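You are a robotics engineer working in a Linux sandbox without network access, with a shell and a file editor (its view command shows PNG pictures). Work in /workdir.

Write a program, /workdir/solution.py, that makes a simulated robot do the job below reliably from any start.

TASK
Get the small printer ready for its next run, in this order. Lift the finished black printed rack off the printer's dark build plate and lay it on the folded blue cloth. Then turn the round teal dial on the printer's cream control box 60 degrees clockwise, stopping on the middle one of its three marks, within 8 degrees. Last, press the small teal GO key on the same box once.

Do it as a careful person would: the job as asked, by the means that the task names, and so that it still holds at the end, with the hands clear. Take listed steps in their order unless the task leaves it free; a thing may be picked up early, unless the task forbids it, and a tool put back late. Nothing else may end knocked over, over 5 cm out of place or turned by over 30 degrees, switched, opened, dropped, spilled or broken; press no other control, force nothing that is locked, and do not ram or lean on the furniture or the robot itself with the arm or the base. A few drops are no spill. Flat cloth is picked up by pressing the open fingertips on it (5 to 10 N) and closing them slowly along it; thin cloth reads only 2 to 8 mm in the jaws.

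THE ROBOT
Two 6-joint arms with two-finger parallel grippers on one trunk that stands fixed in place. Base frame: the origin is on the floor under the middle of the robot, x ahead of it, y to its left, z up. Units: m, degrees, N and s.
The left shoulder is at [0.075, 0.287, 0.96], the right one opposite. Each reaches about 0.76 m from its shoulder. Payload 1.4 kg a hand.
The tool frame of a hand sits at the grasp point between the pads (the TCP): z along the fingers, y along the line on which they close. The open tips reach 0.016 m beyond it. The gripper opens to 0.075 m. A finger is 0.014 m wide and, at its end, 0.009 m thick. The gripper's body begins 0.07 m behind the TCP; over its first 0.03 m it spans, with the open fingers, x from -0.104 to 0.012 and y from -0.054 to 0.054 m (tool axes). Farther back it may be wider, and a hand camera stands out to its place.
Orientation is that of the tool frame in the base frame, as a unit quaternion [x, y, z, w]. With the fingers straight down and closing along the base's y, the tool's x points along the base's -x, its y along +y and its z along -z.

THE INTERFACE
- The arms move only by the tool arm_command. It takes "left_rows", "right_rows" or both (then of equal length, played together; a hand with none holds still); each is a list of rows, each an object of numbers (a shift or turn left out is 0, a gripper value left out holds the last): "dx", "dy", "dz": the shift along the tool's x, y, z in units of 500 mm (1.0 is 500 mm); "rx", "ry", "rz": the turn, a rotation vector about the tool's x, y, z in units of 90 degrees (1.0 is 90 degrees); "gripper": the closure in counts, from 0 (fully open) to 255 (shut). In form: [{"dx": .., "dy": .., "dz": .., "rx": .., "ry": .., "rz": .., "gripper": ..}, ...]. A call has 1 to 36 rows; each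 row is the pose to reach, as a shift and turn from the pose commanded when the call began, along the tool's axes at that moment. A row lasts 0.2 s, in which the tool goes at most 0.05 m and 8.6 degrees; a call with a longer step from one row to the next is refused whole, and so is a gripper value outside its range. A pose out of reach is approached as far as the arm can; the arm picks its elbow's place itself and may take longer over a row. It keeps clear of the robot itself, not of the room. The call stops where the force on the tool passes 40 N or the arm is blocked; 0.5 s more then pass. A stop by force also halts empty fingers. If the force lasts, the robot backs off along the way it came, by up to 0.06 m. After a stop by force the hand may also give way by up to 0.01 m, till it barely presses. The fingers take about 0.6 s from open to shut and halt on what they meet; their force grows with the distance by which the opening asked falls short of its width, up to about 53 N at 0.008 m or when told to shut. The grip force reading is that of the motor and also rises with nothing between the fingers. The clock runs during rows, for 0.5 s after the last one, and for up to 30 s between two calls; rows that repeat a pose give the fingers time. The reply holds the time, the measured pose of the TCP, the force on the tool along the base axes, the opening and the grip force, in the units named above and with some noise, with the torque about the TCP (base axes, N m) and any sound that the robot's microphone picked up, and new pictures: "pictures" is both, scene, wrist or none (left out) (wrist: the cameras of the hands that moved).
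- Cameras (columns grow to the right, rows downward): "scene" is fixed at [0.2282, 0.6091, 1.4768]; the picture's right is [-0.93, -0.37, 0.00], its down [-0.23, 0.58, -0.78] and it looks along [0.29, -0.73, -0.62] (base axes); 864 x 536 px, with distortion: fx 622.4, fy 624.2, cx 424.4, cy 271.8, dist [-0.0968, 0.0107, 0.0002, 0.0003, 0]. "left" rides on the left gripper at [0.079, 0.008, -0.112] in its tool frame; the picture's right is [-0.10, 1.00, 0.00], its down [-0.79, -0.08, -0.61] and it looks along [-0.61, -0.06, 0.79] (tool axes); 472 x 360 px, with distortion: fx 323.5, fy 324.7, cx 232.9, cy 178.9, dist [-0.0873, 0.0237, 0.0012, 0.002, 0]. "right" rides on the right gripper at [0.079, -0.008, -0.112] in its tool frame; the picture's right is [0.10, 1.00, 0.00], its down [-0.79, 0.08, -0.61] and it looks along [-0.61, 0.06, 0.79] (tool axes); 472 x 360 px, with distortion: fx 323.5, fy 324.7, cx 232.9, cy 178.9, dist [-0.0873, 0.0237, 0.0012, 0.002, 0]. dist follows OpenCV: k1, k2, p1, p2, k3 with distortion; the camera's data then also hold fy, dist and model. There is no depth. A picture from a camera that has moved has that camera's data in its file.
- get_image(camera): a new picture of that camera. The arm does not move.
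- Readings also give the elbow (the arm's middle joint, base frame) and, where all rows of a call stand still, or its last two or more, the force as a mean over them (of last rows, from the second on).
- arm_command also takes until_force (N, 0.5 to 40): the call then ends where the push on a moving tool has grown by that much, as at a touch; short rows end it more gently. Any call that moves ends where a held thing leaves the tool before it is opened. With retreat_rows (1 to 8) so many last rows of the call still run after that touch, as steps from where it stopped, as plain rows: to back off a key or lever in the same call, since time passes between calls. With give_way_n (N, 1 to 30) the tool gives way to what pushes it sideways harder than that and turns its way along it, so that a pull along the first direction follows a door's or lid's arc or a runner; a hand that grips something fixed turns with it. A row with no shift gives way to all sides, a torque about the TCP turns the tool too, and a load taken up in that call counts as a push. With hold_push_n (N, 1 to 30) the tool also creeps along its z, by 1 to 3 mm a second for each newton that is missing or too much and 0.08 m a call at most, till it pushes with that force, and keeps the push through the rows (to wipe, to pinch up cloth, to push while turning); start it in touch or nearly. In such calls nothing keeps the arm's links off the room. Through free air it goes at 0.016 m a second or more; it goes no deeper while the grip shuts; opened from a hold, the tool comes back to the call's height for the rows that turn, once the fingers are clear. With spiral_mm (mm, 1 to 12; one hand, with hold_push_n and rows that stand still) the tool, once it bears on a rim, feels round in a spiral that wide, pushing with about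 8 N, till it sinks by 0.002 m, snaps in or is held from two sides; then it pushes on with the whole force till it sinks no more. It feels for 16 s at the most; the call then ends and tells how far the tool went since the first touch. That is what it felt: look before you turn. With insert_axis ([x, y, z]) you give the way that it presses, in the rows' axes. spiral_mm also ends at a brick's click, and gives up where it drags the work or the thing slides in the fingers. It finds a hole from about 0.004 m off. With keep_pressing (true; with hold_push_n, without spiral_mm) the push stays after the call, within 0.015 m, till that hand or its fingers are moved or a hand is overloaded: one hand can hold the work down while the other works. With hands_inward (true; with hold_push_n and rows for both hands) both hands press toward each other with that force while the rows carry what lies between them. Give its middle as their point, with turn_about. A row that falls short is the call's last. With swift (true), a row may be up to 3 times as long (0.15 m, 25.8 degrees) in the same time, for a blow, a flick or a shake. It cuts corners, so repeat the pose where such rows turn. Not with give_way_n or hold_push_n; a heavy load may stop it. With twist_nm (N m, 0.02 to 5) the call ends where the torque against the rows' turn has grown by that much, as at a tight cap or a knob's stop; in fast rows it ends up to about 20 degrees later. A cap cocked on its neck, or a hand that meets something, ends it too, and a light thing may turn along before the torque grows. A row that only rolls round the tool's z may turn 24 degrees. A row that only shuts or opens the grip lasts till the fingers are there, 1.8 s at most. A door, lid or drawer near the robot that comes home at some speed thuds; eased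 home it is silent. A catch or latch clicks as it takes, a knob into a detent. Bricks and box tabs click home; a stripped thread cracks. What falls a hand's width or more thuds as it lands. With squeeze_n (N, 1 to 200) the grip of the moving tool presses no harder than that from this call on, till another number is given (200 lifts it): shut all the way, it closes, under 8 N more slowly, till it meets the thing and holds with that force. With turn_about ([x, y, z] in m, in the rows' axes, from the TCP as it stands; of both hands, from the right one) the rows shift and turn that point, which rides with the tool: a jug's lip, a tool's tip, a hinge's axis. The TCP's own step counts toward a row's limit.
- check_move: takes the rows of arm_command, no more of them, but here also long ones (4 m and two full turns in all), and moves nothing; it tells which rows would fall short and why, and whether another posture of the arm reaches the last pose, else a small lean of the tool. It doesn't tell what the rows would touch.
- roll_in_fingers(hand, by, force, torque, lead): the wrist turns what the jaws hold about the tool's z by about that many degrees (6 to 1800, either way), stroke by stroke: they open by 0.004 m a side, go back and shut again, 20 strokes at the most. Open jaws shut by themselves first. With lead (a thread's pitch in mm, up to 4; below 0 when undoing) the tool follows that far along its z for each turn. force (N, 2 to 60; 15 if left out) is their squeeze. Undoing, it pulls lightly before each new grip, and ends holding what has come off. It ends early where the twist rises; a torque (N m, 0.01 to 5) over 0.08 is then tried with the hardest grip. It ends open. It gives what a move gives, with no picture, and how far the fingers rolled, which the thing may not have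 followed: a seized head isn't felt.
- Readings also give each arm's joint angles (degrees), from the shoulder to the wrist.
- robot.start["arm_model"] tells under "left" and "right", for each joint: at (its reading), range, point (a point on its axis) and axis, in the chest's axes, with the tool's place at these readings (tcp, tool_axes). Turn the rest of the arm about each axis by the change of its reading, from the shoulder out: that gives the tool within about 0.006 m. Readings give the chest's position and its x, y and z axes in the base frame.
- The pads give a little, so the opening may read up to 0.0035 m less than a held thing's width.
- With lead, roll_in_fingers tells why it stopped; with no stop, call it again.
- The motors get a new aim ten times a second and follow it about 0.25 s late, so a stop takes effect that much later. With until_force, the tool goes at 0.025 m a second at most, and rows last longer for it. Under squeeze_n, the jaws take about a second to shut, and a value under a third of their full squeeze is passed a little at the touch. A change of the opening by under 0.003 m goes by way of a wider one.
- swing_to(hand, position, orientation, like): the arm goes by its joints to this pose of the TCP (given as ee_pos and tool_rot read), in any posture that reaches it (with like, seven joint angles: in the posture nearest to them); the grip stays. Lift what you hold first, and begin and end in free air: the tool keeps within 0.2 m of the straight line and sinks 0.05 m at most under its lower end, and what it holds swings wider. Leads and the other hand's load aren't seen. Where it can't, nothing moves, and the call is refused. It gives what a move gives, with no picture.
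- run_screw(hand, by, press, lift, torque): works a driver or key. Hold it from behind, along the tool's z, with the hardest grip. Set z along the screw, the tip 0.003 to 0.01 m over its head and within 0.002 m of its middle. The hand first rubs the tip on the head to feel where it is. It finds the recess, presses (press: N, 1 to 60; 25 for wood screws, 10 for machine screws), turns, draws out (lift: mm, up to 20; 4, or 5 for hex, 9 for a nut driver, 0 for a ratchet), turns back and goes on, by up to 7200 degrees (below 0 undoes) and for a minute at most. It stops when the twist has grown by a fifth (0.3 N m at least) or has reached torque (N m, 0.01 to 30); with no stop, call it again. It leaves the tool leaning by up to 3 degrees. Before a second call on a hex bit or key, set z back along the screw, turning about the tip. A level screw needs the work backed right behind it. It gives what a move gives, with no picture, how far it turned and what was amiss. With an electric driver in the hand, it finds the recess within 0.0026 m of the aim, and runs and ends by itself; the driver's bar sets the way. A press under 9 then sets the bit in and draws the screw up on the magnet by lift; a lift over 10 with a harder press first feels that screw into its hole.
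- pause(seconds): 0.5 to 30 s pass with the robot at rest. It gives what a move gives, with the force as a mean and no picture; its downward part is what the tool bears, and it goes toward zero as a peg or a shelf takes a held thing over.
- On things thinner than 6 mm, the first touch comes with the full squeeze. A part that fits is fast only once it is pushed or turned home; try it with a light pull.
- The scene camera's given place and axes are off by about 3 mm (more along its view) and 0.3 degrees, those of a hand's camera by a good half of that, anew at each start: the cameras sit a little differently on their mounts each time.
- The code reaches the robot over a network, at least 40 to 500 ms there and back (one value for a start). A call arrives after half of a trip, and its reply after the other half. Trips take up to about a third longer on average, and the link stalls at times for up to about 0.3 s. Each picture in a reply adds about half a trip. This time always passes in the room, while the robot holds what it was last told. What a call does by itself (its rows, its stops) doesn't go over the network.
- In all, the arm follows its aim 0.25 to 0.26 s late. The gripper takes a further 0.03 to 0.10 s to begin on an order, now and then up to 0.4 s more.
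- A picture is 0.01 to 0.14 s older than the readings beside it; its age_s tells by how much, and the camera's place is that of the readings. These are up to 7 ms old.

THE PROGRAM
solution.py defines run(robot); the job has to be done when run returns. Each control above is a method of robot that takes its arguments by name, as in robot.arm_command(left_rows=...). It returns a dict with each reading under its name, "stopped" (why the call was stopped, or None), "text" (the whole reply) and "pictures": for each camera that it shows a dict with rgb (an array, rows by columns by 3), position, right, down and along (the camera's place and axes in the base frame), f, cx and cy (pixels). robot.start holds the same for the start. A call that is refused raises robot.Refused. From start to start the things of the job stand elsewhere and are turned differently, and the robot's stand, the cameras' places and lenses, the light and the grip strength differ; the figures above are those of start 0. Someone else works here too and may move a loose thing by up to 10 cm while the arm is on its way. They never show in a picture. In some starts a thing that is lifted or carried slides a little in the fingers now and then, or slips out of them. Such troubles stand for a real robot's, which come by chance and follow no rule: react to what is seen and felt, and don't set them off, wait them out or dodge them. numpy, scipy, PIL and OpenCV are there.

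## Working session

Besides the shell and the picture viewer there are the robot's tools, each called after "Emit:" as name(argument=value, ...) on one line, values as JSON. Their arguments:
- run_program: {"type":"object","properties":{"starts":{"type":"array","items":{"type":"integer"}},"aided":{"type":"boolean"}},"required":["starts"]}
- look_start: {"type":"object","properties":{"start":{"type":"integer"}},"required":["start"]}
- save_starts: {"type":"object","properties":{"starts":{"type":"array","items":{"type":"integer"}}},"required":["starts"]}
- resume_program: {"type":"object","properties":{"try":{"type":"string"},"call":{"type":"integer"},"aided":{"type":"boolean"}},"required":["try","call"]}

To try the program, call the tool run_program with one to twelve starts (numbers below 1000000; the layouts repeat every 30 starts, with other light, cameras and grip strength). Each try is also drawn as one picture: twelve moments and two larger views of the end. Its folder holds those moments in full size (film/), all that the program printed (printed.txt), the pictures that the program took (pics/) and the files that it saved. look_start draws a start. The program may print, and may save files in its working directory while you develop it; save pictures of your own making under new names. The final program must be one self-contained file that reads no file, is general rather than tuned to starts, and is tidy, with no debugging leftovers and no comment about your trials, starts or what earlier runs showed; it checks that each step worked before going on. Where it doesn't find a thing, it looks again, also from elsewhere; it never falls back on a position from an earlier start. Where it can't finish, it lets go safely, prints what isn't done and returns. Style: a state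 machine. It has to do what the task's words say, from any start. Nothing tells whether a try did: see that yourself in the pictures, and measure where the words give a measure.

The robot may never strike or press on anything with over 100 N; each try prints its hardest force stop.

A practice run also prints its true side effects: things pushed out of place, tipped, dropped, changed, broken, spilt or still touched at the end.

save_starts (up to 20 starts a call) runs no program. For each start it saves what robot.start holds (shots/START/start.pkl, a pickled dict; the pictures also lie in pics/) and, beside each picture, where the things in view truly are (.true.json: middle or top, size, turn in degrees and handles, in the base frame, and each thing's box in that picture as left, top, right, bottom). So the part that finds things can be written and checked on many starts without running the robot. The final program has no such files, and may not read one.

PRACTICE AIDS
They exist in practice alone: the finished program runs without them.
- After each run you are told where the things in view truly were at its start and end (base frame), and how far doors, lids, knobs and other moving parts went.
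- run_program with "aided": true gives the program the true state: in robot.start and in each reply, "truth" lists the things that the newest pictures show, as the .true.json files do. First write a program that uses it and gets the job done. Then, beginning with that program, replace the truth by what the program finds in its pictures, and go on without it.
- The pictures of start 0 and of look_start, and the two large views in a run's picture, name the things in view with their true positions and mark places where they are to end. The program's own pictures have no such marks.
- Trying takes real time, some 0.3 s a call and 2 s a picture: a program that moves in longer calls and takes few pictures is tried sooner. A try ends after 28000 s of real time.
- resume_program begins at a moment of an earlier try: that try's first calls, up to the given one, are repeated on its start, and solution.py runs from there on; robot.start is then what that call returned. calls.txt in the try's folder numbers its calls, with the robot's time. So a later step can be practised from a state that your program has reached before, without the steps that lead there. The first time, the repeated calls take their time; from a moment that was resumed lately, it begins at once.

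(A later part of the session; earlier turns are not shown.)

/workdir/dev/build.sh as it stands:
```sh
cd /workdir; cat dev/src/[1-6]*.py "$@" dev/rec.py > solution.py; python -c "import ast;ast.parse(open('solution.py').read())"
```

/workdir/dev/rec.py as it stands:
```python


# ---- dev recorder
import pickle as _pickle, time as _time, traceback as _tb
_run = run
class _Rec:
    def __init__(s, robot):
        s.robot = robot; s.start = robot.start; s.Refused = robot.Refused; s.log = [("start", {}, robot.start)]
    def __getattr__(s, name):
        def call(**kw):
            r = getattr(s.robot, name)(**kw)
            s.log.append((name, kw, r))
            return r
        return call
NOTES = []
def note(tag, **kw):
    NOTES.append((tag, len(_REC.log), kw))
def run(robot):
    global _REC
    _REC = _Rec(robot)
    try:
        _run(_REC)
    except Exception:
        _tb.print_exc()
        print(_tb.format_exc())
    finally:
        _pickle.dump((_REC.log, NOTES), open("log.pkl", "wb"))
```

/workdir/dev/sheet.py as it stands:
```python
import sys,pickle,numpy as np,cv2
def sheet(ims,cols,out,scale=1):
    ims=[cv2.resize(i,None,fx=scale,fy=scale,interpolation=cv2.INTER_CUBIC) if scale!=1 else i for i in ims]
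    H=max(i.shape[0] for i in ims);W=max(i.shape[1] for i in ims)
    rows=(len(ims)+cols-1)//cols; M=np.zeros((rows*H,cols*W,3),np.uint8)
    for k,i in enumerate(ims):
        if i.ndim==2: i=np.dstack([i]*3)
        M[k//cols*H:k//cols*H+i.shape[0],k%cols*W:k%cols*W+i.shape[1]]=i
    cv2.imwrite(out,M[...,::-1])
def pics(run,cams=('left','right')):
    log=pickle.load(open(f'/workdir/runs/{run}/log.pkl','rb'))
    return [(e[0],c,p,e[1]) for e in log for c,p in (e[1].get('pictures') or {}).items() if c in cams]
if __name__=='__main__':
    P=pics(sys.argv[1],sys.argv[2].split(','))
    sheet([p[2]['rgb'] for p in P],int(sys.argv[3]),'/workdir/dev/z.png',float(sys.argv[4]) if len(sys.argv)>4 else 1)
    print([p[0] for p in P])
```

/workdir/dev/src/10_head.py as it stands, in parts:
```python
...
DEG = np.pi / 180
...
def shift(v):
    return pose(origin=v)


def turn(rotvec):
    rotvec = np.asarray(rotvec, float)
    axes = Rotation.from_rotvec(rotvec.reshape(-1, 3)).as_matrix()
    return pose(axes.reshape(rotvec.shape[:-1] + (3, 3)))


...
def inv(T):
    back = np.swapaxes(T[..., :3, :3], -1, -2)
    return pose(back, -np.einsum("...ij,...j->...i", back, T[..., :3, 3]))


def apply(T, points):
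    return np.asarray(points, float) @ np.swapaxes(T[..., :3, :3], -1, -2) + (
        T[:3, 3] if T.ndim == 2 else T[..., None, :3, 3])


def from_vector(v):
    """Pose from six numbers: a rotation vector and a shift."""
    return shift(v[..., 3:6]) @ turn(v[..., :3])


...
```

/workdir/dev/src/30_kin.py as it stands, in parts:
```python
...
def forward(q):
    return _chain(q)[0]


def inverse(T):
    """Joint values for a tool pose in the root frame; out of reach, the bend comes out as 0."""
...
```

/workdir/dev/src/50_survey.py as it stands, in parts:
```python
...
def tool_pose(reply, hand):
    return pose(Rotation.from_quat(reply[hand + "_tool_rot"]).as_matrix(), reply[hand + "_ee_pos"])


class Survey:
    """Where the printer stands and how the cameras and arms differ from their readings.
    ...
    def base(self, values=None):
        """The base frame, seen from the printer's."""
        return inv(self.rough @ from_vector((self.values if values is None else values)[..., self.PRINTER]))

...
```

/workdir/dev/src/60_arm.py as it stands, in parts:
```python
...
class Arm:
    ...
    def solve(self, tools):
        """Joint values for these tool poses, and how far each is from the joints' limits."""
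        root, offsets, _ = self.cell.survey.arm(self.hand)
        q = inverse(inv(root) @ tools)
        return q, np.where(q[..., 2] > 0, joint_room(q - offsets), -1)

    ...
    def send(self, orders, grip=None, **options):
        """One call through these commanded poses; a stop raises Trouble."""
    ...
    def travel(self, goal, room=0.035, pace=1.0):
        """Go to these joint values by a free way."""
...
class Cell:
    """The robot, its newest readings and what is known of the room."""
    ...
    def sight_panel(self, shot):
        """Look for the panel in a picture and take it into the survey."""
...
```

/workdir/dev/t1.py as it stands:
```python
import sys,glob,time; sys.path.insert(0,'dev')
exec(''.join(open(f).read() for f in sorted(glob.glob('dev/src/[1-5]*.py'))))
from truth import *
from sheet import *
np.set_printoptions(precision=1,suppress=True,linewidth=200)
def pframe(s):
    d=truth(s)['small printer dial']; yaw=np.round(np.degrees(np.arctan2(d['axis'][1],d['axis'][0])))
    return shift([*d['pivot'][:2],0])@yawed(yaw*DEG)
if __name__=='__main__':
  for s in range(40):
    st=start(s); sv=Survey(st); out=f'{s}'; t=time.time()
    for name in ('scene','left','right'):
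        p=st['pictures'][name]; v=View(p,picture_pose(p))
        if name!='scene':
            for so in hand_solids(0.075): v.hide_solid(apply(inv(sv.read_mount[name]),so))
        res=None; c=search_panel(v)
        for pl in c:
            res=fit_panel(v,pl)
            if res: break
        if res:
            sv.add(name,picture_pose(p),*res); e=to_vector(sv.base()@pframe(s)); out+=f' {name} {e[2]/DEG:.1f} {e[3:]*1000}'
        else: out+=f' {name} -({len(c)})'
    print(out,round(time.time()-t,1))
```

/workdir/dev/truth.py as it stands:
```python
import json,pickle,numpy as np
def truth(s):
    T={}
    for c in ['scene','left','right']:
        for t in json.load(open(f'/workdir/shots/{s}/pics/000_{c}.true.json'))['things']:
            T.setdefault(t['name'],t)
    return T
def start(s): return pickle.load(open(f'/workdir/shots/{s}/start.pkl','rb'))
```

Emit:
run_program(starts=[0,5])

```text
start 0: the program ran to its end; ended at 67 s after 38 calls; force stops 0; side effects: none; picture: runs/008_start0/film.png
truly, at the start (base frame, m): printed tool rack middle [0.755, -0.063, 0.86], turned 45.0 degrees; folded cleaning cloth middle [0.454, 0.126, 0.77], turned -104.0 degrees; small printer dial middle [0.57, 0.017, 0.803], turned to 0.0 degrees (shut 0.0, open 120.0); go key middle [0.597, -0.023, 0.794], slid to -0.0 (shut 0.0, open 0.002); small printer type key middle [0.62, -0.003, 0.805], slid to -0.0 (shut 0.0, open 0.002); small printer feed tube middle [0.691, 0.158, 1.117]
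truly, at the end (base frame, m): printed tool rack middle [0.755, -0.063, 0.86], turned 45.0 degrees; folded cleaning cloth middle [0.454, 0.126, 0.77], turned -104.0 degrees; small printer dial middle [0.57, 0.017, 0.803], turned to 0.0 degrees (shut 0.0, open 120.0); go key middle [0.597, -0.023, 0.794], slid to -0.0 (shut 0.0, open 0.002); small printer type key middle [0.62, -0.003, 0.805], slid to -0.0 (shut 0.0, open 0.002); slate build plate middle [0.791, -0.073, 0.849], turned -45.0 degrees; small printer bed middle [0.787, -0.07, 0.837], slid to 0.0 (shut 0.0, open 0.17); small printer head middle [0.788, 0.073, 0.984], slid to 0.0 (shut -0.015, open 0.21); small printer beam middle [0.832, 0.057, 0.986], slid to 0.0 (shut -0.08, open 0.08); usb stick middle [0.403, 0.424, 0.764], turned -25.0 degrees; small printer power switch middle [0.735, 0.187, 0.85], turned to 12.0 degrees (shut -12.0, open 12.0); small printer feed tube middle [0.691, 0.158, 1.117]; small printer head cable middle [0.767, 0.137, 1.186]; large printer cord middle [0.94, -0.246, 0.717]; crimson pla spool middle [0.59, 0.379, 0.81], turned -25.0 degrees; small printer spool turntable middle [0.59, 0.379, 0.778], turned to -0.0 degrees (shut 0.0, open 360.0)
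truly, parts that move: small printer dial turns from 0 (shut) to 120 (open) degrees: 0 at the start, 0 to 0 on the way, 0 at the end; go key slides from 0 (shut) to 2 (open) mm: -0 at the start, -0 to -0 on the way, -0 at the end; small printer type key slides from 0 (shut) to 2 (open) mm: -0 at the start, -0 to -0 on the way, -0 at the end; small printer spool turntable turns from 0 (shut) to 360 (open) degrees: -0 at the start, -0 to -0 on the way, -0 at the end; small printer bed slides from 0 (shut) to 170 (open) mm: 0 at the start, 0 to 0 on the way, 0 at the end; small printer head slides from -15 (shut) to 210 (open) mm: 0 at the start, 0 to 0 on the way, 0 at the end; small printer power switch turns from -12 (shut) to 12 (open) degrees: 12 at the start, 12 to 12 on the way, 12 at the end; small printer beam slides from -80 (shut) to 80 (open) mm: 0 at the start, 0 to 0 on the way, 0 at the end
scene True
park left 2.77432299060697 0.13642701855850825
0 238 [21.1 45.8 48.6 43.7 19.4 43.7] True [ 0.1 -2.8 -3.8] [-1.2  4.6  8.3] 7.1
1 255 [  41.5   32.    98.8  -16.7  -20.3 -104.9] True [-0.  -0.2  0.1] [ 0.5 -0.7 -0.1] 15.3
2 235 [  55.3   71.    21.3   60.   -56.3 -109. ] True [-0.1 -0.1  0. ] [-1.  -0.8  1.8] 19.4
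3 249 [  20.3   46.2   47.7   45.3   24.8 -101.2] True [-0.1  0.  -0. ] [-1.2  0.3 -1.2] 24.4
4 230 [ 12.5  39.5  93.5 -17.3  39.2 101. ] True [-0.  -0.   0.1] [-1.1  0.4  0.8] 33.6
rack 33 [0.7, 0.3, 0.22, 0.12] [  72.  -188.5  850. ] -0.3580986219567645
rack 26 [0.68, 0.26, 0.29, 0.19] [  73.  -188.5  850. ] 0.0
rack 26 [0.65, 0.31, 0.24, 0.2] [  73. -189.  850.] 0.3580986219567645
  miss [ 0.4 -1.1 -0.3] [-0.   3.1 11.9] [0. 0. 0.]
  miss [ 0.3 -0.2  0.1] [1.4 0.5 1.1] [-0.   3.1 11.9]
  miss [-0.   0.3  0.3] [-0.7  0.2 -3.8] [ 1.4  3.6 13. ]
  miss [-0.2  0.3  0.2] [-0.7 -0.8 -3.7] [0.7 3.8 9.2]
  miss [-0.2  0.6  0.1] [-1.2 -0.5 -3.3] [-0.   3.1  5.5]
  miss [-0.7  0.6 -0.5] [ -1.5  -1.5 -10.3] [-1.2  2.6  2.3]
  miss [-0.1 -0.1  0.2] [ 0.1 -0.1  0.2] [-2.7  1.1 -8.1]
  miss [-0.1 -0.1  0.2] [ 0.1 -0.1  0.2] [-2.7  1.1 -8.1]
  miss [-0.1 -0.1  0.2] [ 0.1 -0.1  0.2] [-2.7  1.1 -8.1]
  miss [-0.1 -0.1  0.2] [ 0.1 -0.1  0.2] [-2.7  1.1 -8.1]

start 5: the program ran to its end; ended at 91 s after 41 calls; force stops 0; side effects: none; picture: runs/008_start5/film.png
truly, at the start (base frame, m): printed tool rack middle [0.71, -0.1, 0.86], turned -38.0 degrees; folded cleaning cloth middle [0.399, 0.171, 0.77], turned -178.0 degrees; small printer dial middle [0.57, 0.017, 0.803], turned to 0.0 degrees (shut 0.0, open 120.0); go key middle [0.597, -0.023, 0.794], slid to -0.0 (shut 0.0, open 0.002); usb stick middle [0.403, 0.424, 0.764], turned -25.0 degrees; small printer feed tube middle [0.691, 0.158, 1.117]; small printer type key middle [0.62, -0.003, 0.805], slid to -0.0 (shut 0.0, open 0.002); crimson pla spool middle [0.59, 0.379, 0.81], turned -25.0 degrees; brass nozzle middle [0.454, 0.475, 0.769], turned -45.0 degrees
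truly, at the end (base frame, m): printed tool rack middle [0.71, -0.1, 0.86], turned -38.0 degrees; folded cleaning cloth middle [0.399, 0.171, 0.77], turned -178.0 degrees; small printer dial middle [0.57, 0.017, 0.803], turned to 0.0 degrees (shut 0.0, open 120.0); small printer type key middle [0.62, -0.003, 0.805], slid to -0.0 (shut 0.0, open 0.002); slate build plate middle [0.791, -0.073, 0.849], turned -45.0 degrees; small printer bed middle [0.787, -0.07, 0.837], slid to 0.0 (shut 0.0, open 0.17); small printer head middle [0.788, 0.073, 0.984], slid to 0.0 (shut -0.015, open 0.21); art brush middle [0.246, 0.571, 0.765], turned -43.0 degrees; small printer beam middle [0.832, 0.057, 0.986], slid to 0.0 (shut -0.08, open 0.08); marker pen middle [0.251, 0.605, 0.769], turned -48.0 degrees; usb stick middle [0.403, 0.424, 0.764], turned -25.0 degrees; printed enclosure middle [0.385, 0.555, 0.771], turned -45.0 degrees; printed plaque middle [0.302, 0.634, 0.767], turned -45.0 degrees; brass nozzle middle [0.454, 0.475, 0.769], turned -45.0 degrees; nozzle dish middle [0.463, 0.485, 0.767], turned 45.0 degrees; small printer feed tube middle [0.691, 0.158, 1.117]
truly, parts that move: small printer dial turns from 0 (shut) to 120 (open) degrees: 0 at the start, 0 to 0 on the way, 0 at the end; go key slides from 0 (shut) to 2 (open) mm: -0 at the start, -0 to -0 on the way, -0 at the end; small printer type key slides from 0 (shut) to 2 (open) mm: -0 at the start, -0 to -0 on the way, -0 at the end; dryer dial turns from 0 (shut) to 120 (open) degrees: 0 at the start, 0 to 0 on the way, 0 at the end; dryer start key slides from 0 (shut) to 2 (open) mm: -0 at the start, -0 to -0 on the way, -0 at the end; small printer bed slides from 0 (shut) to 170 (open) mm: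 0 at the start, 0 to 0 on the way, 0 at the end; small printer head slides from -15 (shut) to 210 (open) mm: 0 at the start, 0 to 0 on the way, 0 at the end; small printer beam slides from -80 (shut) to 80 (open) mm: 0 at the start, 0 to 0 on the way, 0 at the end
scene True
park left 2.7734461401970876 0.13262608483573887
0 254 [ 27.2  48.2  40.8  49.9  11.  -54.7] True [-2.9  1.9 -0.3] [11.9 -0.7  6.6] 8.5
1 307 [ 22.   27.   96.1  -1.8  18.5 104.5] True [ 0.2  0.  -0.4] [1.4 1.9 2.7] 17.3
2 295 [  44.6   33.6  106.9  -31.2  -23.9 -107.4] True [ 0.1 -0.  -0.3] [1.5 1.6 0.4] 28.2
3 302 [ 39.7  57.8  22.8  67.4 -20.5  98.8] True [-0.1  0.  -0.1] [ 0.2 -0.6  0.1] 38.3
4 289 [  58.7   62.    49.1   37.6  -62.6 -108.2] True [0.  0.1 0. ] [-0.5  0.9  0.9] 49.3
rack 49 [0.7, 0.3, 0.19, 0.62] [  15.6 -188.1  850. ] -82.92570413412973
rack 124 [0.73, 0.28, 0.73, 0.28] [  15.4 -182.4  850. ] -82.92570413412973
rack 135 [0.67, 0.25, 0.67, 0.11] [  15.4 -182.4  850. ] -82.92570413412973
  miss [-0.1  0.4 -0.3] [-0.7  1.8 -4.2] [0. 0. 0.]
  miss [ 0.2 -1.6 -0.1] [ 1.5 -0.1 13.4] [-0.7  1.8 -4.2]
  miss [-0.1  0.7  0.2] [-1.4 -0.5 -2.9] [0.8 1.6 9.3]
  miss [-0.   0.6  0.2] [ 0.  -0.4 -6.2] [-0.6  1.1  6.4]
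  miss [0.  0.4 0. ] [ 0.  -0.  -5.4] [-0.5  0.6  0.2]
  miss [ 0.2 -1.6 -0.1] [ 1.1  1.1 12.4] [-0.5  0.6 -5.2]
  miss [ 0.  -0.3 -0.3] [-0.1 -0.2  3.7] [0.6 1.6 7.2]
  miss [-0.1  0.1  0.1] [-0.9 -0.4 -0.1] [ 0.5  1.4 10.9]
  miss [-0.1  0.1  0.1] [-0.9 -0.4 -0.1] [ 0.5  1.4 10.9]
  miss [-0.1  0.1  0.1] [-0.9 -0.4 -0.1] [ 0.5  1.4 10.9]
```

```bash
cd /workdir; cat > dev/lg.py <<'E'
import sys; sys.path.insert(0,'dev')
from t1 import *
import pickle
def load(run): return pickle.load(open(f'/workdir/runs/{run}/log.pkl','rb'))
def orders(log,hand):
    st=log[0][2]; sv=Survey(st); R=inv(sv.read_root[hand]); o=tool_pose(st,hand); out=[]
    for i,(name,kw,r) in enumerate(log):
        rows=kw.get(hand+'_rows')
        path=None
        if rows:
            path=o@from_vector(np.array([[w.get(k,0) for k in ('rx','ry','rz','dx','dy','dz')] for w in rows])*np.repeat([90*DEG,0.5],3))
            o=path[-1]
            if r['stopped']: o=tool_pose(r,hand)
        if hand+'_ee_pos' in r: out.append((i,name,inverse(R@o),inverse(R@tool_pose(r,hand)),None if path is None else inverse(R@path),r))
    return out
if __name__=='__main__':
    np.set_printoptions(precision=2,suppress=True,linewidth=200,formatter={'float':lambda v:f'{v:6.2f}'})
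    log,notes=load(sys.argv[1]); prev=None
    for i,name,qo,qm,path,r in orders(log,sys.argv[2]):
        if prev is not None: print(i,name[:5],'dord',(qo-prev[0])/DEG,'dmeas',(qm-prev[1])/DEG,'lag',(qo-qm)/DEG,r['time_s'])
        prev=qo,qm
E
python dev/lg.py 008_start5 right; python dev/lg.py 008_start0 right | tail -12
```

```text
1 arm_c dord [  0.00   0.00   0.00   0.00   0.00   0.00] dmeas [  0.01  -0.02   0.04  -0.03   0.00  -0.10] lag [ -0.01   0.02  -0.04   0.03  -0.00   0.10] 2.9
2 arm_c dord [ 60.50  42.98 -34.11 -35.74  11.68 -21.53] dmeas [ 60.44  42.23 -34.26 -35.14  11.30 -20.91] lag [  0.04   0.77   0.11  -0.57   0.38  -0.53] 7.2
3 pause dord [  0.00   0.00   0.00   0.00   0.00   0.00] dmeas [  0.02   0.03  -0.03  -0.00  -0.01   0.02] lag [  0.02   0.74   0.13  -0.57   0.39  -0.54] 8.5
5 arm_c dord [ -2.41 -11.19  28.23 -28.36   3.62  83.48] dmeas [ -2.13  -9.63  28.17 -28.77   3.68  82.68] lag [ -0.25  -0.82   0.19  -0.16   0.33   0.26] 12.7
6 arm_c dord [ -2.52 -10.56  26.45 -25.71   3.59  77.12] dmeas [ -2.50 -10.69  26.21 -25.25   3.42  76.93] lag [ -0.27  -0.70   0.43  -0.62   0.50   0.45] 16.0
7 pause dord [  0.00   0.00   0.00   0.00   0.00   0.00] dmeas [ -0.01  -0.01   0.01  -0.00   0.01  -0.01] lag [ -0.26  -0.69   0.42  -0.62   0.49   0.46] 17.3
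9 arm_c dord [ 12.00   3.44   6.09 -14.96 -21.96 -107.26] dmeas [ 11.48   1.87   6.13 -14.82 -21.00 -106.30] lag [  0.27   0.88   0.37  -0.76  -0.47  -0.50] 22.5
10 arm_c dord [ 11.14   3.46   5.84 -16.00 -21.39 -104.23] dmeas [ 11.08   3.59   5.68 -15.72 -21.43 -104.26] lag [  0.32   0.75   0.53  -1.03  -0.42  -0.47] 26.7
11 pause dord [  0.00   0.00   0.00   0.00   0.00   0.00] dmeas [  0.03   0.01   0.10  -0.23   0.08  -0.08] lag [  0.29   0.74   0.43  -0.80  -0.50  -0.39] 28.2
13 arm_c dord [ -1.42  11.74 -48.80  51.50   0.13 106.58] dmeas [ -0.88  11.65 -47.75  50.11  -0.30 105.69] lag [ -0.25   0.83  -0.62   0.58  -0.07   0.50] 33.1
14 arm_c dord [ -3.47  12.58 -36.32  47.43   3.06  99.44] dmeas [ -3.50  12.67 -36.11  47.25   2.86  99.28] lag [ -0.21   0.74  -0.83   0.76   0.13   0.67] 37.0
15 pause dord [  0.00   0.00   0.00   0.00   0.00   0.00] dmeas [ -0.03  -0.27   0.54  -0.28   0.01  -0.03] lag [ -0.19   1.01  -1.37   1.04   0.12   0.69] 38.3
17 arm_c dord [  9.28   1.76  13.67 -15.60 -21.26 -102.94] dmeas [  8.89   2.86  12.07 -14.11 -20.89 -101.77] lag [  0.21  -0.08   0.23  -0.45  -0.25  -0.47] 43.7
18 arm_c dord [  9.47   2.34  12.81 -14.30 -20.87 -104.10] dmeas [  9.47   1.72  12.64 -14.14 -20.58 -104.17] lag [  0.20   0.53   0.40  -0.61  -0.55  -0.40] 47.9
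19 pause dord [  0.00   0.00   0.00   0.00   0.00   0.00] dmeas [ -0.01  -0.02   0.11  -0.00   0.09   0.07] lag [  0.22   0.55   0.30  -0.61  -0.63  -0.46] 49.3
21 pause dord [  0.00   0.00   0.00   0.00   0.00   0.00] dmeas [  0.02   0.02   0.02   0.05  -0.05  -0.07] lag [  0.20   0.53   0.28  -0.65  -0.59  -0.39] 51.2
23 arm_c dord [-22.39  -6.31  -7.20 -10.78  16.84   6.01] dmeas [-21.80  -5.04  -6.40 -11.10  15.88   5.19] lag [ -0.40  -0.74  -0.52  -0.33   0.37   0.42] 54.3
24 pause dord [  0.00   0.00   0.00   0.00   0.00   0.00] dmeas [ -0.01   0.13  -0.41   0.36  -0.01   0.13] lag [ -0.38  -0.86  -0.11  -0.68   0.38   0.30] 55.6
26 arm_c dord [-23.98 -14.28  21.26   0.29  44.54  98.94] dmeas [-24.16 -14.29  20.80   0.07  44.74  98.95] lag [ -0.21  -0.85   0.35  -0.47   0.18   0.29] 63.4
27 arm_c dord [-13.46  -6.66  17.09 -21.43  39.92  98.04] dmeas [-13.49  -6.87  17.38 -21.42  39.86  97.85] lag [ -0.18  -0.64   0.06  -0.48   0.24   0.47] 67.6
28 pause dord [  0.00   0.00   0.00   0.00   0.00   0.00] dmeas [ -0.01  -0.00   0.05  -0.04   0.01  -0.01] lag [ -0.17  -0.64   0.01  -0.43   0.23   0.48] 68.9
30 arm_c dord [  7.93  20.02 -57.08  54.08 -17.69 -29.43] dmeas [  7.53  18.67 -55.74  53.01 -17.29 -28.57] lag [  0.23   0.71  -1.33   0.64  -0.17  -0.37] 74.5
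31 pause dord [  0.00   0.00   0.00   0.00   0.00   0.00] dmeas [  0.01  -0.21   0.23  -0.19   0.04  -0.05] lag [  0.22   0.92  -1.56   0.83  -0.22  -0.32] 75.8
33 arm_c dord [  0.62  -1.69  -1.69   2.90  -0.19   1.11] dmeas [  0.60  -0.41  -4.73   4.56  -0.11   0.35] lag [  0.24  -0.36   1.48  -0.83  -0.30   0.44] 80.8
34 arm_c dord [  0.24  -0.29   1.34  -0.76  -0.29   0.44] dmeas [  0.27   0.28   2.79  -1.18  -0.27   0.38] lag [  0.21  -0.92   0.04  -0.41  -0.32   0.50] 82.0
35 arm_c dord [ -0.03  -0.51  -1.52   0.44  -0.04   0.06] dmeas [  0.03  -1.16  -0.66  -0.56  -0.14   0.32] lag [  0.16  -0.27  -0.82   0.59  -0.22   0.24] 83.3
36 arm_c dord [ -0.06   0.52  -0.64   0.91   0.12  -0.26] dmeas [  0.03  -0.10  -0.66   0.82  -0.10  -0.01] lag [  0.07   0.35  -0.81   0.68   0.00  -0.01] 84.7
37 arm_c dord [ -0.09   0.63   0.01   0.09   0.21  -0.25] dmeas [ -0.07   0.60  -1.05   0.76   0.14  -0.24] lag [  0.04   0.38   0.25   0.01   0.08  -0.01] 85.9
38 arm_c dord [ -0.02   0.06   0.99  -0.64   0.08  -0.01] dmeas [  0.06   0.68   0.34   0.01  -0.21   0.02] lag [ -0.05  -0.24   0.91  -0.63   0.37  -0.04] 87.1
39 arm_c dord [  0.94  -4.65  13.12  -8.79  -0.45   0.89] dmeas [  0.71  -4.13  13.92  -9.03   0.06   0.65] lag [  0.18  -0.75   0.11  -0.39  -0.15   0.20] 88.8
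40 arm_c dord [  0.14  -1.20  -0.01  -0.46  -0.24   0.20] dmeas [  0.13  -0.80  -0.05  -0.46  -0.09  -0.03] lag [  0.19  -1.16   0.14  -0.39  -0.30   0.43] 90.0
41 arm_c dord [  0.01  -0.44   0.08  -0.02  -0.15   0.23] dmeas [  0.03  -0.29  -0.14  -0.06  -0.15   0.40] lag [  0.17  -1.31   0.36  -0.35  -0.31   0.25] 91.2
25 arm_c dord [ 16.68  11.46 -12.09   5.99 -41.66 -98.92] dmeas [ 16.49  11.40 -11.75   5.82 -41.21 -98.85] lag [  0.33   0.56  -0.14  -0.14  -0.57  -0.20] 48.9
26 pause dord [  0.00   0.00   0.00   0.00   0.00   0.00] dmeas [  0.00  -0.00  -0.02   0.02   0.00   0.00] lag [  0.33   0.56  -0.12  -0.16  -0.57  -0.20] 50.0
28 arm_c dord [-10.70 -22.34  46.50 -39.90  29.80  -4.41] dmeas [-10.14 -20.81  46.00 -39.57  28.96  -4.43] lag [ -0.22  -0.97   0.38  -0.49   0.27  -0.18] 54.2
29 pause dord [  0.00   0.00   0.00   0.00   0.00   0.00] dmeas [ -0.01   0.02   0.07  -0.09   0.00  -0.00] lag [ -0.22  -0.99   0.30  -0.40   0.27  -0.18] 55.3
31 arm_c dord [  1.33  -1.66  -0.71   3.64  -1.20   0.80] dmeas [  0.68  -1.76   0.09   2.90  -0.28   0.26] lag [  0.43  -0.88  -0.49   0.34  -0.65   0.37] 59.7
32 arm_c dord [  0.43  -0.82  -0.59   0.38  -0.66   0.35] dmeas [  0.51  -0.97  -0.28   0.57  -0.93   0.33] lag [  0.34  -0.73  -0.80   0.14  -0.38   0.39] 60.7
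33 arm_c dord [ -0.08   0.10  -0.22  -0.23   0.28   0.04] dmeas [ -0.05  -0.08  -0.57   0.03  -0.05   0.11] lag [  0.31  -0.55  -0.44  -0.12  -0.05   0.32] 61.8
34 arm_c dord [ -0.03   0.16   0.38  -0.27   0.34  -0.07] dmeas [  0.04   0.03  -0.01  -0.09   0.18   0.12] lag [  0.23  -0.42  -0.05  -0.30   0.11   0.13] 62.8
35 arm_c dord [ -0.08   0.14   0.39  -0.18   0.16  -0.19] dmeas [ -0.05   0.08   0.21  -0.55   0.01  -0.21] lag [  0.21  -0.36   0.13   0.08   0.27   0.15] 63.8
36 arm_c dord [ -0.03   0.07   0.17   0.38   0.15   0.02] dmeas [  0.04  -0.09   0.11   0.13   0.25   0.20] lag [  0.14  -0.21   0.19   0.33   0.17  -0.03] 64.8
37 arm_c dord [  1.15   1.45   2.44  -3.69  -0.97   0.65] dmeas [  0.97   0.66   2.15  -3.02  -0.36   0.33] lag [  0.32   0.58   0.48  -0.33  -0.44   0.29] 66.3
38 arm_c dord [  0.11   1.00   0.27  -0.37  -0.70   0.15] dmeas [  0.16   1.01   0.15  -0.13  -0.84   0.42] lag [  0.27   0.56   0.61  -0.57  -0.30   0.02] 67.3
```

```bash
cd /workdir; cat > dev/x2.py <<'E'
def run(robot):
    cell = Cell(robot)
    cell.sight_panel(("scene", robot.start["pictures"]["scene"], robot.start))
    left = cell.arms['left']
    left.travel(left.solve(cell.survey.base() @ shift((0.25, 0.45, 1.01)) @ turn(np.pi * Y))[0])
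    arm = cell.arms['right']
    for bend in (20, 45):
        q = np.array([0, 80 - bend * 0.6, bend, 25, 20, 0]) * DEG
        arm.travel(q)
        note('at')
        for k in range(3): arm.send(np.array([arm.order] * 2))
        for d, n in (((0, 0, -0.002), 10), ((0, 0, 0.002), 14), ((-0.001, 0, 0), 5), ((0.001, 0, 0), 6)):
            note('dir')
            for k in range(n): arm.send(np.array([shift(d) @ arm.order]))
E
sh dev/build.sh dev/x2.py
```

```text
(no output)
```

Emit:
run_program(starts=[5], aided=true)

```text
start 5: the program ran to its end; ended at 89 s after 79 calls; force stops 0; side effects: none; picture: runs/009_start5/film.png
truly, at the start (base frame, m): printed tool rack middle [0.71, -0.1, 0.86], turned -38.0 degrees; folded cleaning cloth middle [0.399, 0.171, 0.77], turned -178.0 degrees; small printer dial middle [0.57, 0.017, 0.803], turned to 0.0 degrees (shut 0.0, open 120.0); go key middle [0.597, -0.023, 0.794], slid to -0.0 (shut 0.0, open 0.002); usb stick middle [0.403, 0.424, 0.764], turned -25.0 degrees; small printer feed tube middle [0.691, 0.158, 1.117]; small printer type key middle [0.62, -0.003, 0.805], slid to -0.0 (shut 0.0, open 0.002); crimson pla spool middle [0.59, 0.379, 0.81], turned -25.0 degrees; brass nozzle middle [0.454, 0.475, 0.769], turned -45.0 degrees
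truly, at the end (base frame, m): printed tool rack middle [0.71, -0.1, 0.86], turned -38.0 degrees; folded cleaning cloth middle [0.399, 0.171, 0.77], turned -178.0 degrees; small printer dial middle [0.57, 0.017, 0.803], turned to 0.0 degrees (shut 0.0, open 120.0); go key middle [0.597, -0.023, 0.794], slid to -0.0 (shut 0.0, open 0.002); slate build plate middle [0.791, -0.073, 0.849], turned -45.0 degrees; small printer bed middle [0.787, -0.07, 0.837], slid to 0.0 (shut 0.0, open 0.17); small printer type key middle [0.62, -0.003, 0.805], slid to -0.0 (shut 0.0, open 0.002); art brush middle [0.246, 0.571, 0.765], turned -43.0 degrees; marker pen middle [0.251, 0.605, 0.769], turned -48.0 degrees; usb stick middle [0.403, 0.424, 0.764], turned -25.0 degrees; printed enclosure middle [0.385, 0.555, 0.771], turned -45.0 degrees; printed plaque middle [0.302, 0.634, 0.767], turned -45.0 degrees; brass nozzle middle [0.454, 0.475, 0.769], turned -45.0 degrees; large printer cord middle [0.94, -0.246, 0.717]; nozzle dish middle [0.463, 0.485, 0.767], turned 45.0 degrees; brass nozzle middle [0.471, 0.492, 0.769], turned -45.0 degrees
truly, parts that move: small printer dial turns from 0 (shut) to 120 (open) degrees: 0 at the start, 0 to 0 on the way, 0 at the end; go key slides from 0 (shut) to 2 (open) mm: -0 at the start, -0 to -0 on the way, -0 at the end; small printer type key slides from 0 (shut) to 2 (open) mm: -0 at the start, -0 to -0 on the way, -0 at the end; dryer dial turns from 0 (shut) to 120 (open) degrees: 0 at the start, 0 to 0 on the way, 0 at the end; dryer start key slides from 0 (shut) to 2 (open) mm: -0 at the start, -0 to -0 on the way, -0 at the end; small printer bed slides from 0 (shut) to 170 (open) mm: 0 at the start, 0 to 0 on the way, 0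 at the end
```

```bash
cd /workdir; cat > dev/l2.py <<'E'
from lg import *
import glob
np.set_printoptions(formatter={'float':lambda v:f'{v:5.1f}'})
log,notes=load(sys.argv[1]); sv=Survey(log[0][2]); marks=[n[1] for n in notes]
for i,name,qo,qm,path,r in orders(log,'right'):
    if i in marks: print('-')
    print(i,'lag',(qo-qm)[1:4]/DEG,'q',qm[1:4]/DEG,'dpos',(forward(qo)-forward(qm))[:3,3]*1000,'F',np.array(r['right_wrist_force']))
E
cd dev; cd ..; PYTHONPATH=dev python dev/l2.py $(ls runs | tail -1)
```

```text
Traceback (most recent call last):
  File "/workdir/dev/l2.py", line 1, in <module>
    from lg import *
  File "/workdir/dev/lg.py", line 2, in <module>
    from t1 import *
  File "/workdir/dev/t1.py", line 2, in <module>
    exec(''.join(open(f).read() for f in sorted(glob.glob('dev/src/[1-5]*.py'))))
    ~~~~^^^^^^^^^^^^^^^^^^^^^^^^^^^^^^^^^^^^^^^^^^^^^^^^^^^^^^^^^^^^^^^^^^^^^^^^^
  File "<string>", line 11, in <module>
ModuleNotFoundError: No module named 'cv2'
```

```bash
cd /workdir; python dev/l2.py 009_start5
```

```text
0 lag [  0.0   0.0   0.0] q [  5.2  75.0  85.6] dpos [  0.0   0.0   0.0] F [ -0.4   0.1   0.6]
1 lag [  0.0  -0.0   0.0] q [  5.2  75.0  85.6] dpos [ -0.0   0.0   0.1] F [ -0.4   0.4  -0.3]
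2 lag [  1.2  -1.3   0.1] q [ 66.8  21.3  24.9] dpos [  1.4   3.0  -5.1] F [-17.3   0.8  -0.8]
-
3 lag [  1.2  -1.3   0.1] q [ 66.8  21.3  24.9] dpos [  1.8   1.5  -4.7] F [-13.6   0.0  -1.7]
4 lag [  1.5  -2.0   0.6] q [ 66.5  22.0  24.4] dpos [  1.8   1.5  -4.8] F [-12.9  -0.7  -1.6]
5 lag [  1.5  -1.8   0.5] q [ 66.5  21.8  24.5] dpos [  1.7   1.4  -5.0] F [-12.6   0.4  -1.4]
-
6 lag [  1.0  -0.5  -0.3] q [ 67.0  21.0  24.8] dpos [  1.0   1.0  -6.6] F [ -4.6  -0.2   0.4]
7 lag [  0.8  -0.2  -0.3] q [ 67.2  21.2  24.4] dpos [  0.3   1.1  -6.6] F [  1.7  -1.1   2.6]
8 lag [  0.7  -0.2  -0.3] q [ 67.2  21.7  23.9] dpos [  0.5   1.1  -5.6] F [  0.6  -0.4   0.7]
9 lag [  0.6  -0.4  -0.0] q [ 67.3  22.4  23.1] dpos [  0.2   2.2  -3.9] F [-10.0   1.0   0.2]
10 lag [  0.4   0.7  -0.9] q [ 67.6  21.7  23.5] dpos [ -0.3   1.7  -6.4] F [  2.2  -0.1   1.5]
11 lag [  0.4   0.1  -0.6] q [ 67.6  22.7  22.8] dpos [  0.6   1.3  -3.3] F [  5.0  -0.5   1.1]
12 lag [  0.0   0.7  -1.0] q [ 67.9  22.6  22.8] dpos [  0.5   1.4  -2.7] F [ -7.5  -0.4   0.7]
13 lag [  0.5   0.2  -0.5] q [ 67.4  23.5  21.9] dpos [ -0.1   1.3  -5.6] F [  0.9  -1.3   0.5]
14 lag [  0.0  -0.3  -0.5] q [ 68.0  24.3  21.4] dpos [  1.9   1.7   3.0] F [  7.1  -1.2  -0.6]
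15 lag [  0.0  -0.3  -0.2] q [ 68.0  24.8  20.7] dpos [  1.3   1.9   2.8] F [  6.0  -0.1   0.0]
-
16 lag [ -0.1  -0.8  -0.1] q [ 68.1  24.9  21.0] dpos [  2.8   1.8   7.7] F [  7.8  -1.1   0.0]
17 lag [  0.0  -1.1   0.5] q [ 68.0  24.8  20.9] dpos [  1.8   1.6   6.5] F [ -5.1  -0.8  -1.6]
18 lag [  0.3  -1.5   0.8] q [ 67.7  24.8  20.9] dpos [  1.4   1.5   5.1] F [ -4.3  -0.1  -1.8]
19 lag [  0.5  -0.5   0.6] q [ 67.4  23.4  21.6] dpos [ -1.4   3.2  -4.3] F [  2.7   0.6  -0.7]
20 lag [  0.4  -0.5   0.4] q [ 67.6  22.9  22.2] dpos [ -0.5   1.0  -1.6] F [ -7.8   0.5  -0.6]
21 lag [  0.5  -0.5   0.5] q [ 67.4  22.5  22.6] dpos [ -0.7   1.4  -3.1] F [-13.2  -0.3  -0.2]
22 lag [  0.5   0.1   0.2] q [ 67.4  21.5  23.3] dpos [ -1.7   1.4  -6.8] F [-13.0  -0.1  -1.3]
23 lag [  0.5  -0.4   0.6] q [ 67.4  21.4  23.5] dpos [ -1.5   1.2  -4.6] F [ -6.4  -0.5  -0.7]
24 lag [  0.4  -0.6   0.9] q [ 67.6  21.1  23.7] dpos [ -1.7   1.2  -2.9] F [  0.8  -0.1   0.3]
25 lag [  0.6  -1.3   0.8] q [ 67.4  21.3  24.2] dpos [  0.2   1.6   0.0] F [-15.3   0.3  -1.6]
26 lag [  1.1  -0.7   0.7] q [ 67.0  20.2  24.8] dpos [ -1.5   1.4  -9.0] F [-11.0   0.4  -0.8]
27 lag [  0.9  -0.8   0.7] q [ 67.2  19.7  25.3] dpos [ -1.0   1.2  -6.4] F [ -6.8   0.3   0.1]
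28 lag [  0.9  -1.1   0.8] q [ 67.3  19.3  25.7] dpos [ -0.8   1.8  -5.1] F [ -0.5   0.2   1.7]
29 lag [  1.2  -1.3   0.8] q [ 67.1  18.9  26.3] dpos [ -0.4   1.2  -6.3] F [-10.8   0.7  -0.6]
-
30 lag [ -0.2  -0.0   0.0] q [ 67.8  19.0  26.4] dpos [ -0.0   1.1   2.7] F [  7.0  -1.1   1.5]
31 lag [ -0.8  -0.4  -0.2] q [ 67.8  20.6  26.0] dpos [  2.3   1.2  12.8] F [ 14.5  -0.5  -0.4]
32 lag [ -0.8  -0.3  -0.2] q [ 67.1  21.7  25.4] dpos [  2.1   0.8  11.5] F [ 17.8  -0.8  -0.3]
33 lag [ -0.5  -1.0   0.1] q [ 66.2  23.6  24.6] dpos [  3.0   0.8  12.4] F [ -6.9   0.2  -1.4]
34 lag [ -0.5  -0.8   0.0] q [ 65.7  24.5  24.1] dpos [  2.7   2.0  11.4] F [ 12.1  -0.3   0.8]
-
35 lag [  0.2  -1.8   0.5] q [ 65.6  24.4  24.2] dpos [  3.4   1.8   9.5] F [ -3.8  -0.1  -2.1]
36 lag [  1.0  -1.3   0.8] q [ 65.4  22.7  24.4] dpos [ -0.1   1.4  -4.3] F [ -6.5  -0.5  -0.3]
37 lag [  0.9  -0.4   0.5] q [ 66.0  20.7  25.3] dpos [ -1.4   1.5  -8.4] F [-14.2   0.4  -0.3]
38 lag [  0.7  -0.2   0.3] q [ 66.9  19.1  26.2] dpos [ -1.3   1.2  -7.2] F [-16.2  -0.4  -0.7]
39 lag [  1.6  -2.0   1.3] q [ 66.7  19.6  25.7] dpos [ -0.4   1.3  -7.6] F [-10.3   0.4  -0.4]
40 lag [  1.3  -1.4   1.0] q [ 67.8  17.5  26.8] dpos [ -1.0   1.5  -7.5] F [-16.5   1.2  -1.0]
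41 lag [ -0.6   0.3  -0.8] q [ 53.6  44.7  25.8] dpos [  1.9  -0.1   5.4] F [ 13.8  -1.1   0.2]
-
42 lag [ -0.6   0.3  -0.7] q [ 53.6  44.7  25.7] dpos [  1.8   0.3   6.1] F [ 10.4  -1.0   0.6]
43 lag [ -0.6   0.3  -0.6] q [ 53.6  44.7  25.6] dpos [  1.8   0.2   6.2] F [  8.8   0.1   1.4]
44 lag [ -0.6   0.2  -0.6] q [ 53.6  44.8  25.6] dpos [  1.9   0.2   6.2] F [  9.7  -0.1   1.0]
-
45 lag [ -0.6   0.1  -0.5] q [ 53.7  45.2  25.1] dpos [  2.0   0.3   6.5] F [  7.5  -0.5  -0.4]
46 lag [ -0.5   0.1  -0.3] q [ 53.7  45.5  24.5] dpos [  1.4   0.3   5.5] F [  6.4  -1.0   0.5]
47 lag [ -0.4  -0.3  -0.1] q [ 53.6  46.1  24.0] dpos [  1.9   0.5   6.0] F [  6.7   0.1  -0.2]
48 lag [ -0.3  -0.2  -0.1] q [ 53.7  46.4  23.5] dpos [  1.6   0.3   5.3] F [ 10.8  -0.3  -0.1]
49 lag [ -0.2  -0.1  -0.2] q [ 53.7  46.5  23.3] dpos [  1.3  -0.1   3.5] F [  7.3  -0.4   1.2]
50 lag [ -0.2  -0.2  -0.2] q [ 53.7  46.9  22.9] dpos [  1.5   0.4   3.5] F [  1.0   0.0   0.8]
51 lag [ -0.1   0.1  -0.4] q [ 53.8  46.8  22.7] dpos [  0.7   1.4   1.5] F [  3.9   0.3   0.8]
52 lag [  0.1   0.0  -0.2] q [ 53.7  47.2  22.2] dpos [  0.3   0.5  -0.4] F [  4.1  -0.6   0.3]
53 lag [  0.2   0.3  -0.3] q [ 53.8  47.2  21.9] dpos [ -0.6   0.6  -2.6] F [  2.4   0.6   0.8]
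54 lag [  0.1   0.4  -0.4] q [ 53.9  47.3  21.7] dpos [ -0.8   0.3  -3.1] F [  6.1  -0.3   0.8]
-
55 lag [  0.1   0.1  -0.0] q [ 53.8  47.3  21.7] dpos [ -0.7   0.8  -1.2] F [  0.9   0.2   0.0]
56 lag [ -0.0  -0.1   0.3] q [ 53.8  47.4  21.7] dpos [ -0.6   0.9   0.5] F [  3.2  -1.7  -0.4]
57 lag [ -0.1  -0.5   0.7] q [ 53.8  47.4  21.7] dpos [ -0.5   1.1   2.6] F [ -0.5  -0.3  -0.9]
58 lag [ -0.2  -0.8   0.8] q [ 53.7  47.4  21.9] dpos [  0.5   1.1   5.1] F [ -1.5   0.5  -0.6]
59 lag [ -0.2  -1.1   0.9] q [ 53.7  47.5  22.2] dpos [  1.5   0.6   7.2] F [ -3.0  -0.6  -1.5]
60 lag [ -0.3  -1.2   0.9] q [ 53.7  47.4  22.6] dpos [  2.3   1.0   9.3] F [ -3.2  -0.3  -2.5]
61 lag [ -0.3  -1.1   0.9] q [ 53.6  47.0  23.0] dpos [  1.9  -0.2   8.4] F [ -2.1   0.5  -1.7]
62 lag [ -0.4  -1.1   0.9] q [ 53.5  46.7  23.3] dpos [  1.6   0.9   9.0] F [ -2.5   0.8  -1.5]
63 lag [ -0.4  -0.8   0.7] q [ 53.5  46.1  23.9] dpos [  1.2   0.8   8.5] F [ -4.6   0.2  -2.5]
64 lag [ -0.6  -0.9   0.8] q [ 53.6  45.9  24.2] dpos [  1.8   0.6  10.5] F [ -2.1   0.3  -2.3]
65 lag [ -0.7  -0.8   0.6] q [ 53.6  45.5  24.8] dpos [  1.9   0.9  11.5] F [ -3.7   0.7  -3.6]
66 lag [ -0.7  -1.0   0.7] q [ 53.5  45.3  25.1] dpos [  2.4   1.2  12.3] F [ -0.9  -0.1  -2.3]
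67 lag [ -0.6  -0.9   0.8] q [ 53.4  45.0  25.3] dpos [  1.5   0.5  11.0] F [  0.9   0.2  -1.3]
68 lag [ -0.6  -1.4   1.1] q [ 53.3  45.1  25.5] dpos [  2.4   0.9  13.1] F [  0.3   0.2  -2.3]
-
69 lag [ -0.9  -0.8   0.8] q [ 53.3  45.1  25.5] dpos [  1.4   0.9  13.0] F [ -0.6  -0.1  -1.6]
70 lag [ -0.9  -0.1   0.5] q [ 52.9  45.0  25.6] dpos [ -0.3   0.4   8.7] F [ 10.8  -1.1  -0.2]
71 lag [ -0.8  -0.0  -0.0] q [ 52.6  45.5  25.8] dpos [  1.0   0.6   8.6] F [  7.5  -0.4   0.8]
72 lag [ -0.8   0.0  -0.3] q [ 52.2  45.9  25.8] dpos [  1.5   0.5   8.4] F [  7.9  -0.4   1.0]
73 lag [ -1.1   0.6  -0.5] q [ 52.3  45.9  25.8] dpos [  0.5   0.5   8.5] F [  7.6  -1.1  -0.1]
-
74 lag [ -0.7  -0.1  -0.1] q [ 52.2  46.1  25.6] dpos [  1.3   1.6   8.3] F [ 10.3  -0.6   0.1]
75 lag [ -0.3  -0.9   0.3] q [ 52.1  46.3  25.5] dpos [  2.7   1.0   8.6] F [  2.8  -0.8  -0.5]
76 lag [ -0.0  -1.1   0.4] q [ 52.1  46.0  25.6] dpos [  3.0   0.9   7.0] F [ -2.8  -0.1  -2.1]
77 lag [  0.2  -0.7   0.5] q [ 52.1  45.0  25.8] dpos [  0.7   1.5   1.4] F [ -1.6   1.0  -1.6]
78 lag [  0.5  -0.5   0.4] q [ 52.2  44.2  26.2] dpos [  0.0   0.7  -2.4] F [ -6.5  -0.4  -1.3]
79 lag [  0.7  -0.4   0.2] q [ 52.3  43.6  26.6] dpos [ -0.1   1.0  -4.6] F [ -8.6  -0.3   0.9]
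```

```bash
cd /workdir; cat > dev/l3.py <<'E'
from t1 import *
np.set_printoptions(precision=3,suppress=True)
seen={}
for s in range(40):
    P=inv(pframe(s))
    for n,t in truth(s).items():
        c=apply(P,t['centre']); top=t.get('foot_top_z',[0,t.get('top_z',0)])[1]
        seen.setdefault(n,[]).append(np.r_[c,top])
for n,v in seen.items():
    v=np.array(v); print(n,len(v),np.median(v,0),'spread',np.ptp(v[:,:2],axis=0))
E
python dev/l3.py
```

```text
printed tool rack 40 [ 0.072 -0.187  0.86   0.87 ] spread [0.106 0.139]
folded cleaning cloth 40 [-0.01   0.221  0.77   0.781] spread [0.057 0.178]
small printer dial 40 [-0.001  0.     0.803  0.   ] spread [0.001 0.001]
go key 40 [-0.011 -0.048  0.794  0.   ] spread [0.001 0.001]
small printer type key 29 [ 0.019 -0.05   0.805  0.   ] spread [0.001 0.001]
small printer feed tube 23 [0.182 0.014 1.117 1.315] spread [0.001 0.001]
usb stick 34 [0.168 0.406 0.764 0.769] spread [0.001 0.001]
crimson pla spool 27 [0.268 0.241 0.81  0.841] spread [0.001 0.001]
brass nozzle 17 [0.24  0.406 0.769 0.775] spread [0.025 0.001]
nozzle dish 17 [0.253 0.406 0.767 0.774] spread [0.001 0.001]
printed enclosure 14 [0.248 0.511 0.771 0.782] spread [0.001 0.001]
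art brush 14 [0.161 0.621 0.765 0.77 ] spread [0.001 0.001]
marker pen 13 [0.188 0.641 0.769 0.778] spread [0.001 0.001]
printed plaque 14 [0.245 0.626 0.767 0.773] spread [0.001 0.001]
dryer dial 13 [0.317 0.553 0.784 0.   ] spread [0.001 0.001]
printed sensor case 14 [0.338 0.426 0.768 0.776] spread [0.001 0.001]
dryer start key 7 [0.324 0.616 0.786 0.   ] spread [0.001 0.001]
glue stick 7 [0.413 0.465 0.808 0.857] spread [0.001 0.001]
small printer head cable 2 [ 0.223 -0.054  1.186  1.286] spread [0. 0.]
small printer head 2 [ 0.192 -0.115  0.984  0.   ] spread [0.    0.001]
small printer spool turntable 1 [0.268 0.241 0.778 0.   ] spread [0. 0.]
filler tin 1 [0.247 0.725 0.771 0.782] spread [0. 0.]
large printer cord 2 [ 0.073 -0.448  0.717  0.791] spread [0. 0.]
small printer power switch 1 [0.235 0.004 0.85  0.   ] spread [0. 0.]
small printer bed 2 [ 0.09  -0.215  0.837  0.   ] spread [0.    0.001]
slate build plate 2 [ 0.091 -0.22   0.849  0.85 ] spread [0. 0.]
large printer type key 1 [ 0.136 -0.665  0.813  0.   ] spread [0. 0.]
home key 1 [ 0.154 -0.665  0.822  0.   ] spread [0. 0.]
large printer power switch 1 [ 0.183 -0.632  0.801  0.   ] spread [0. 0.]
```

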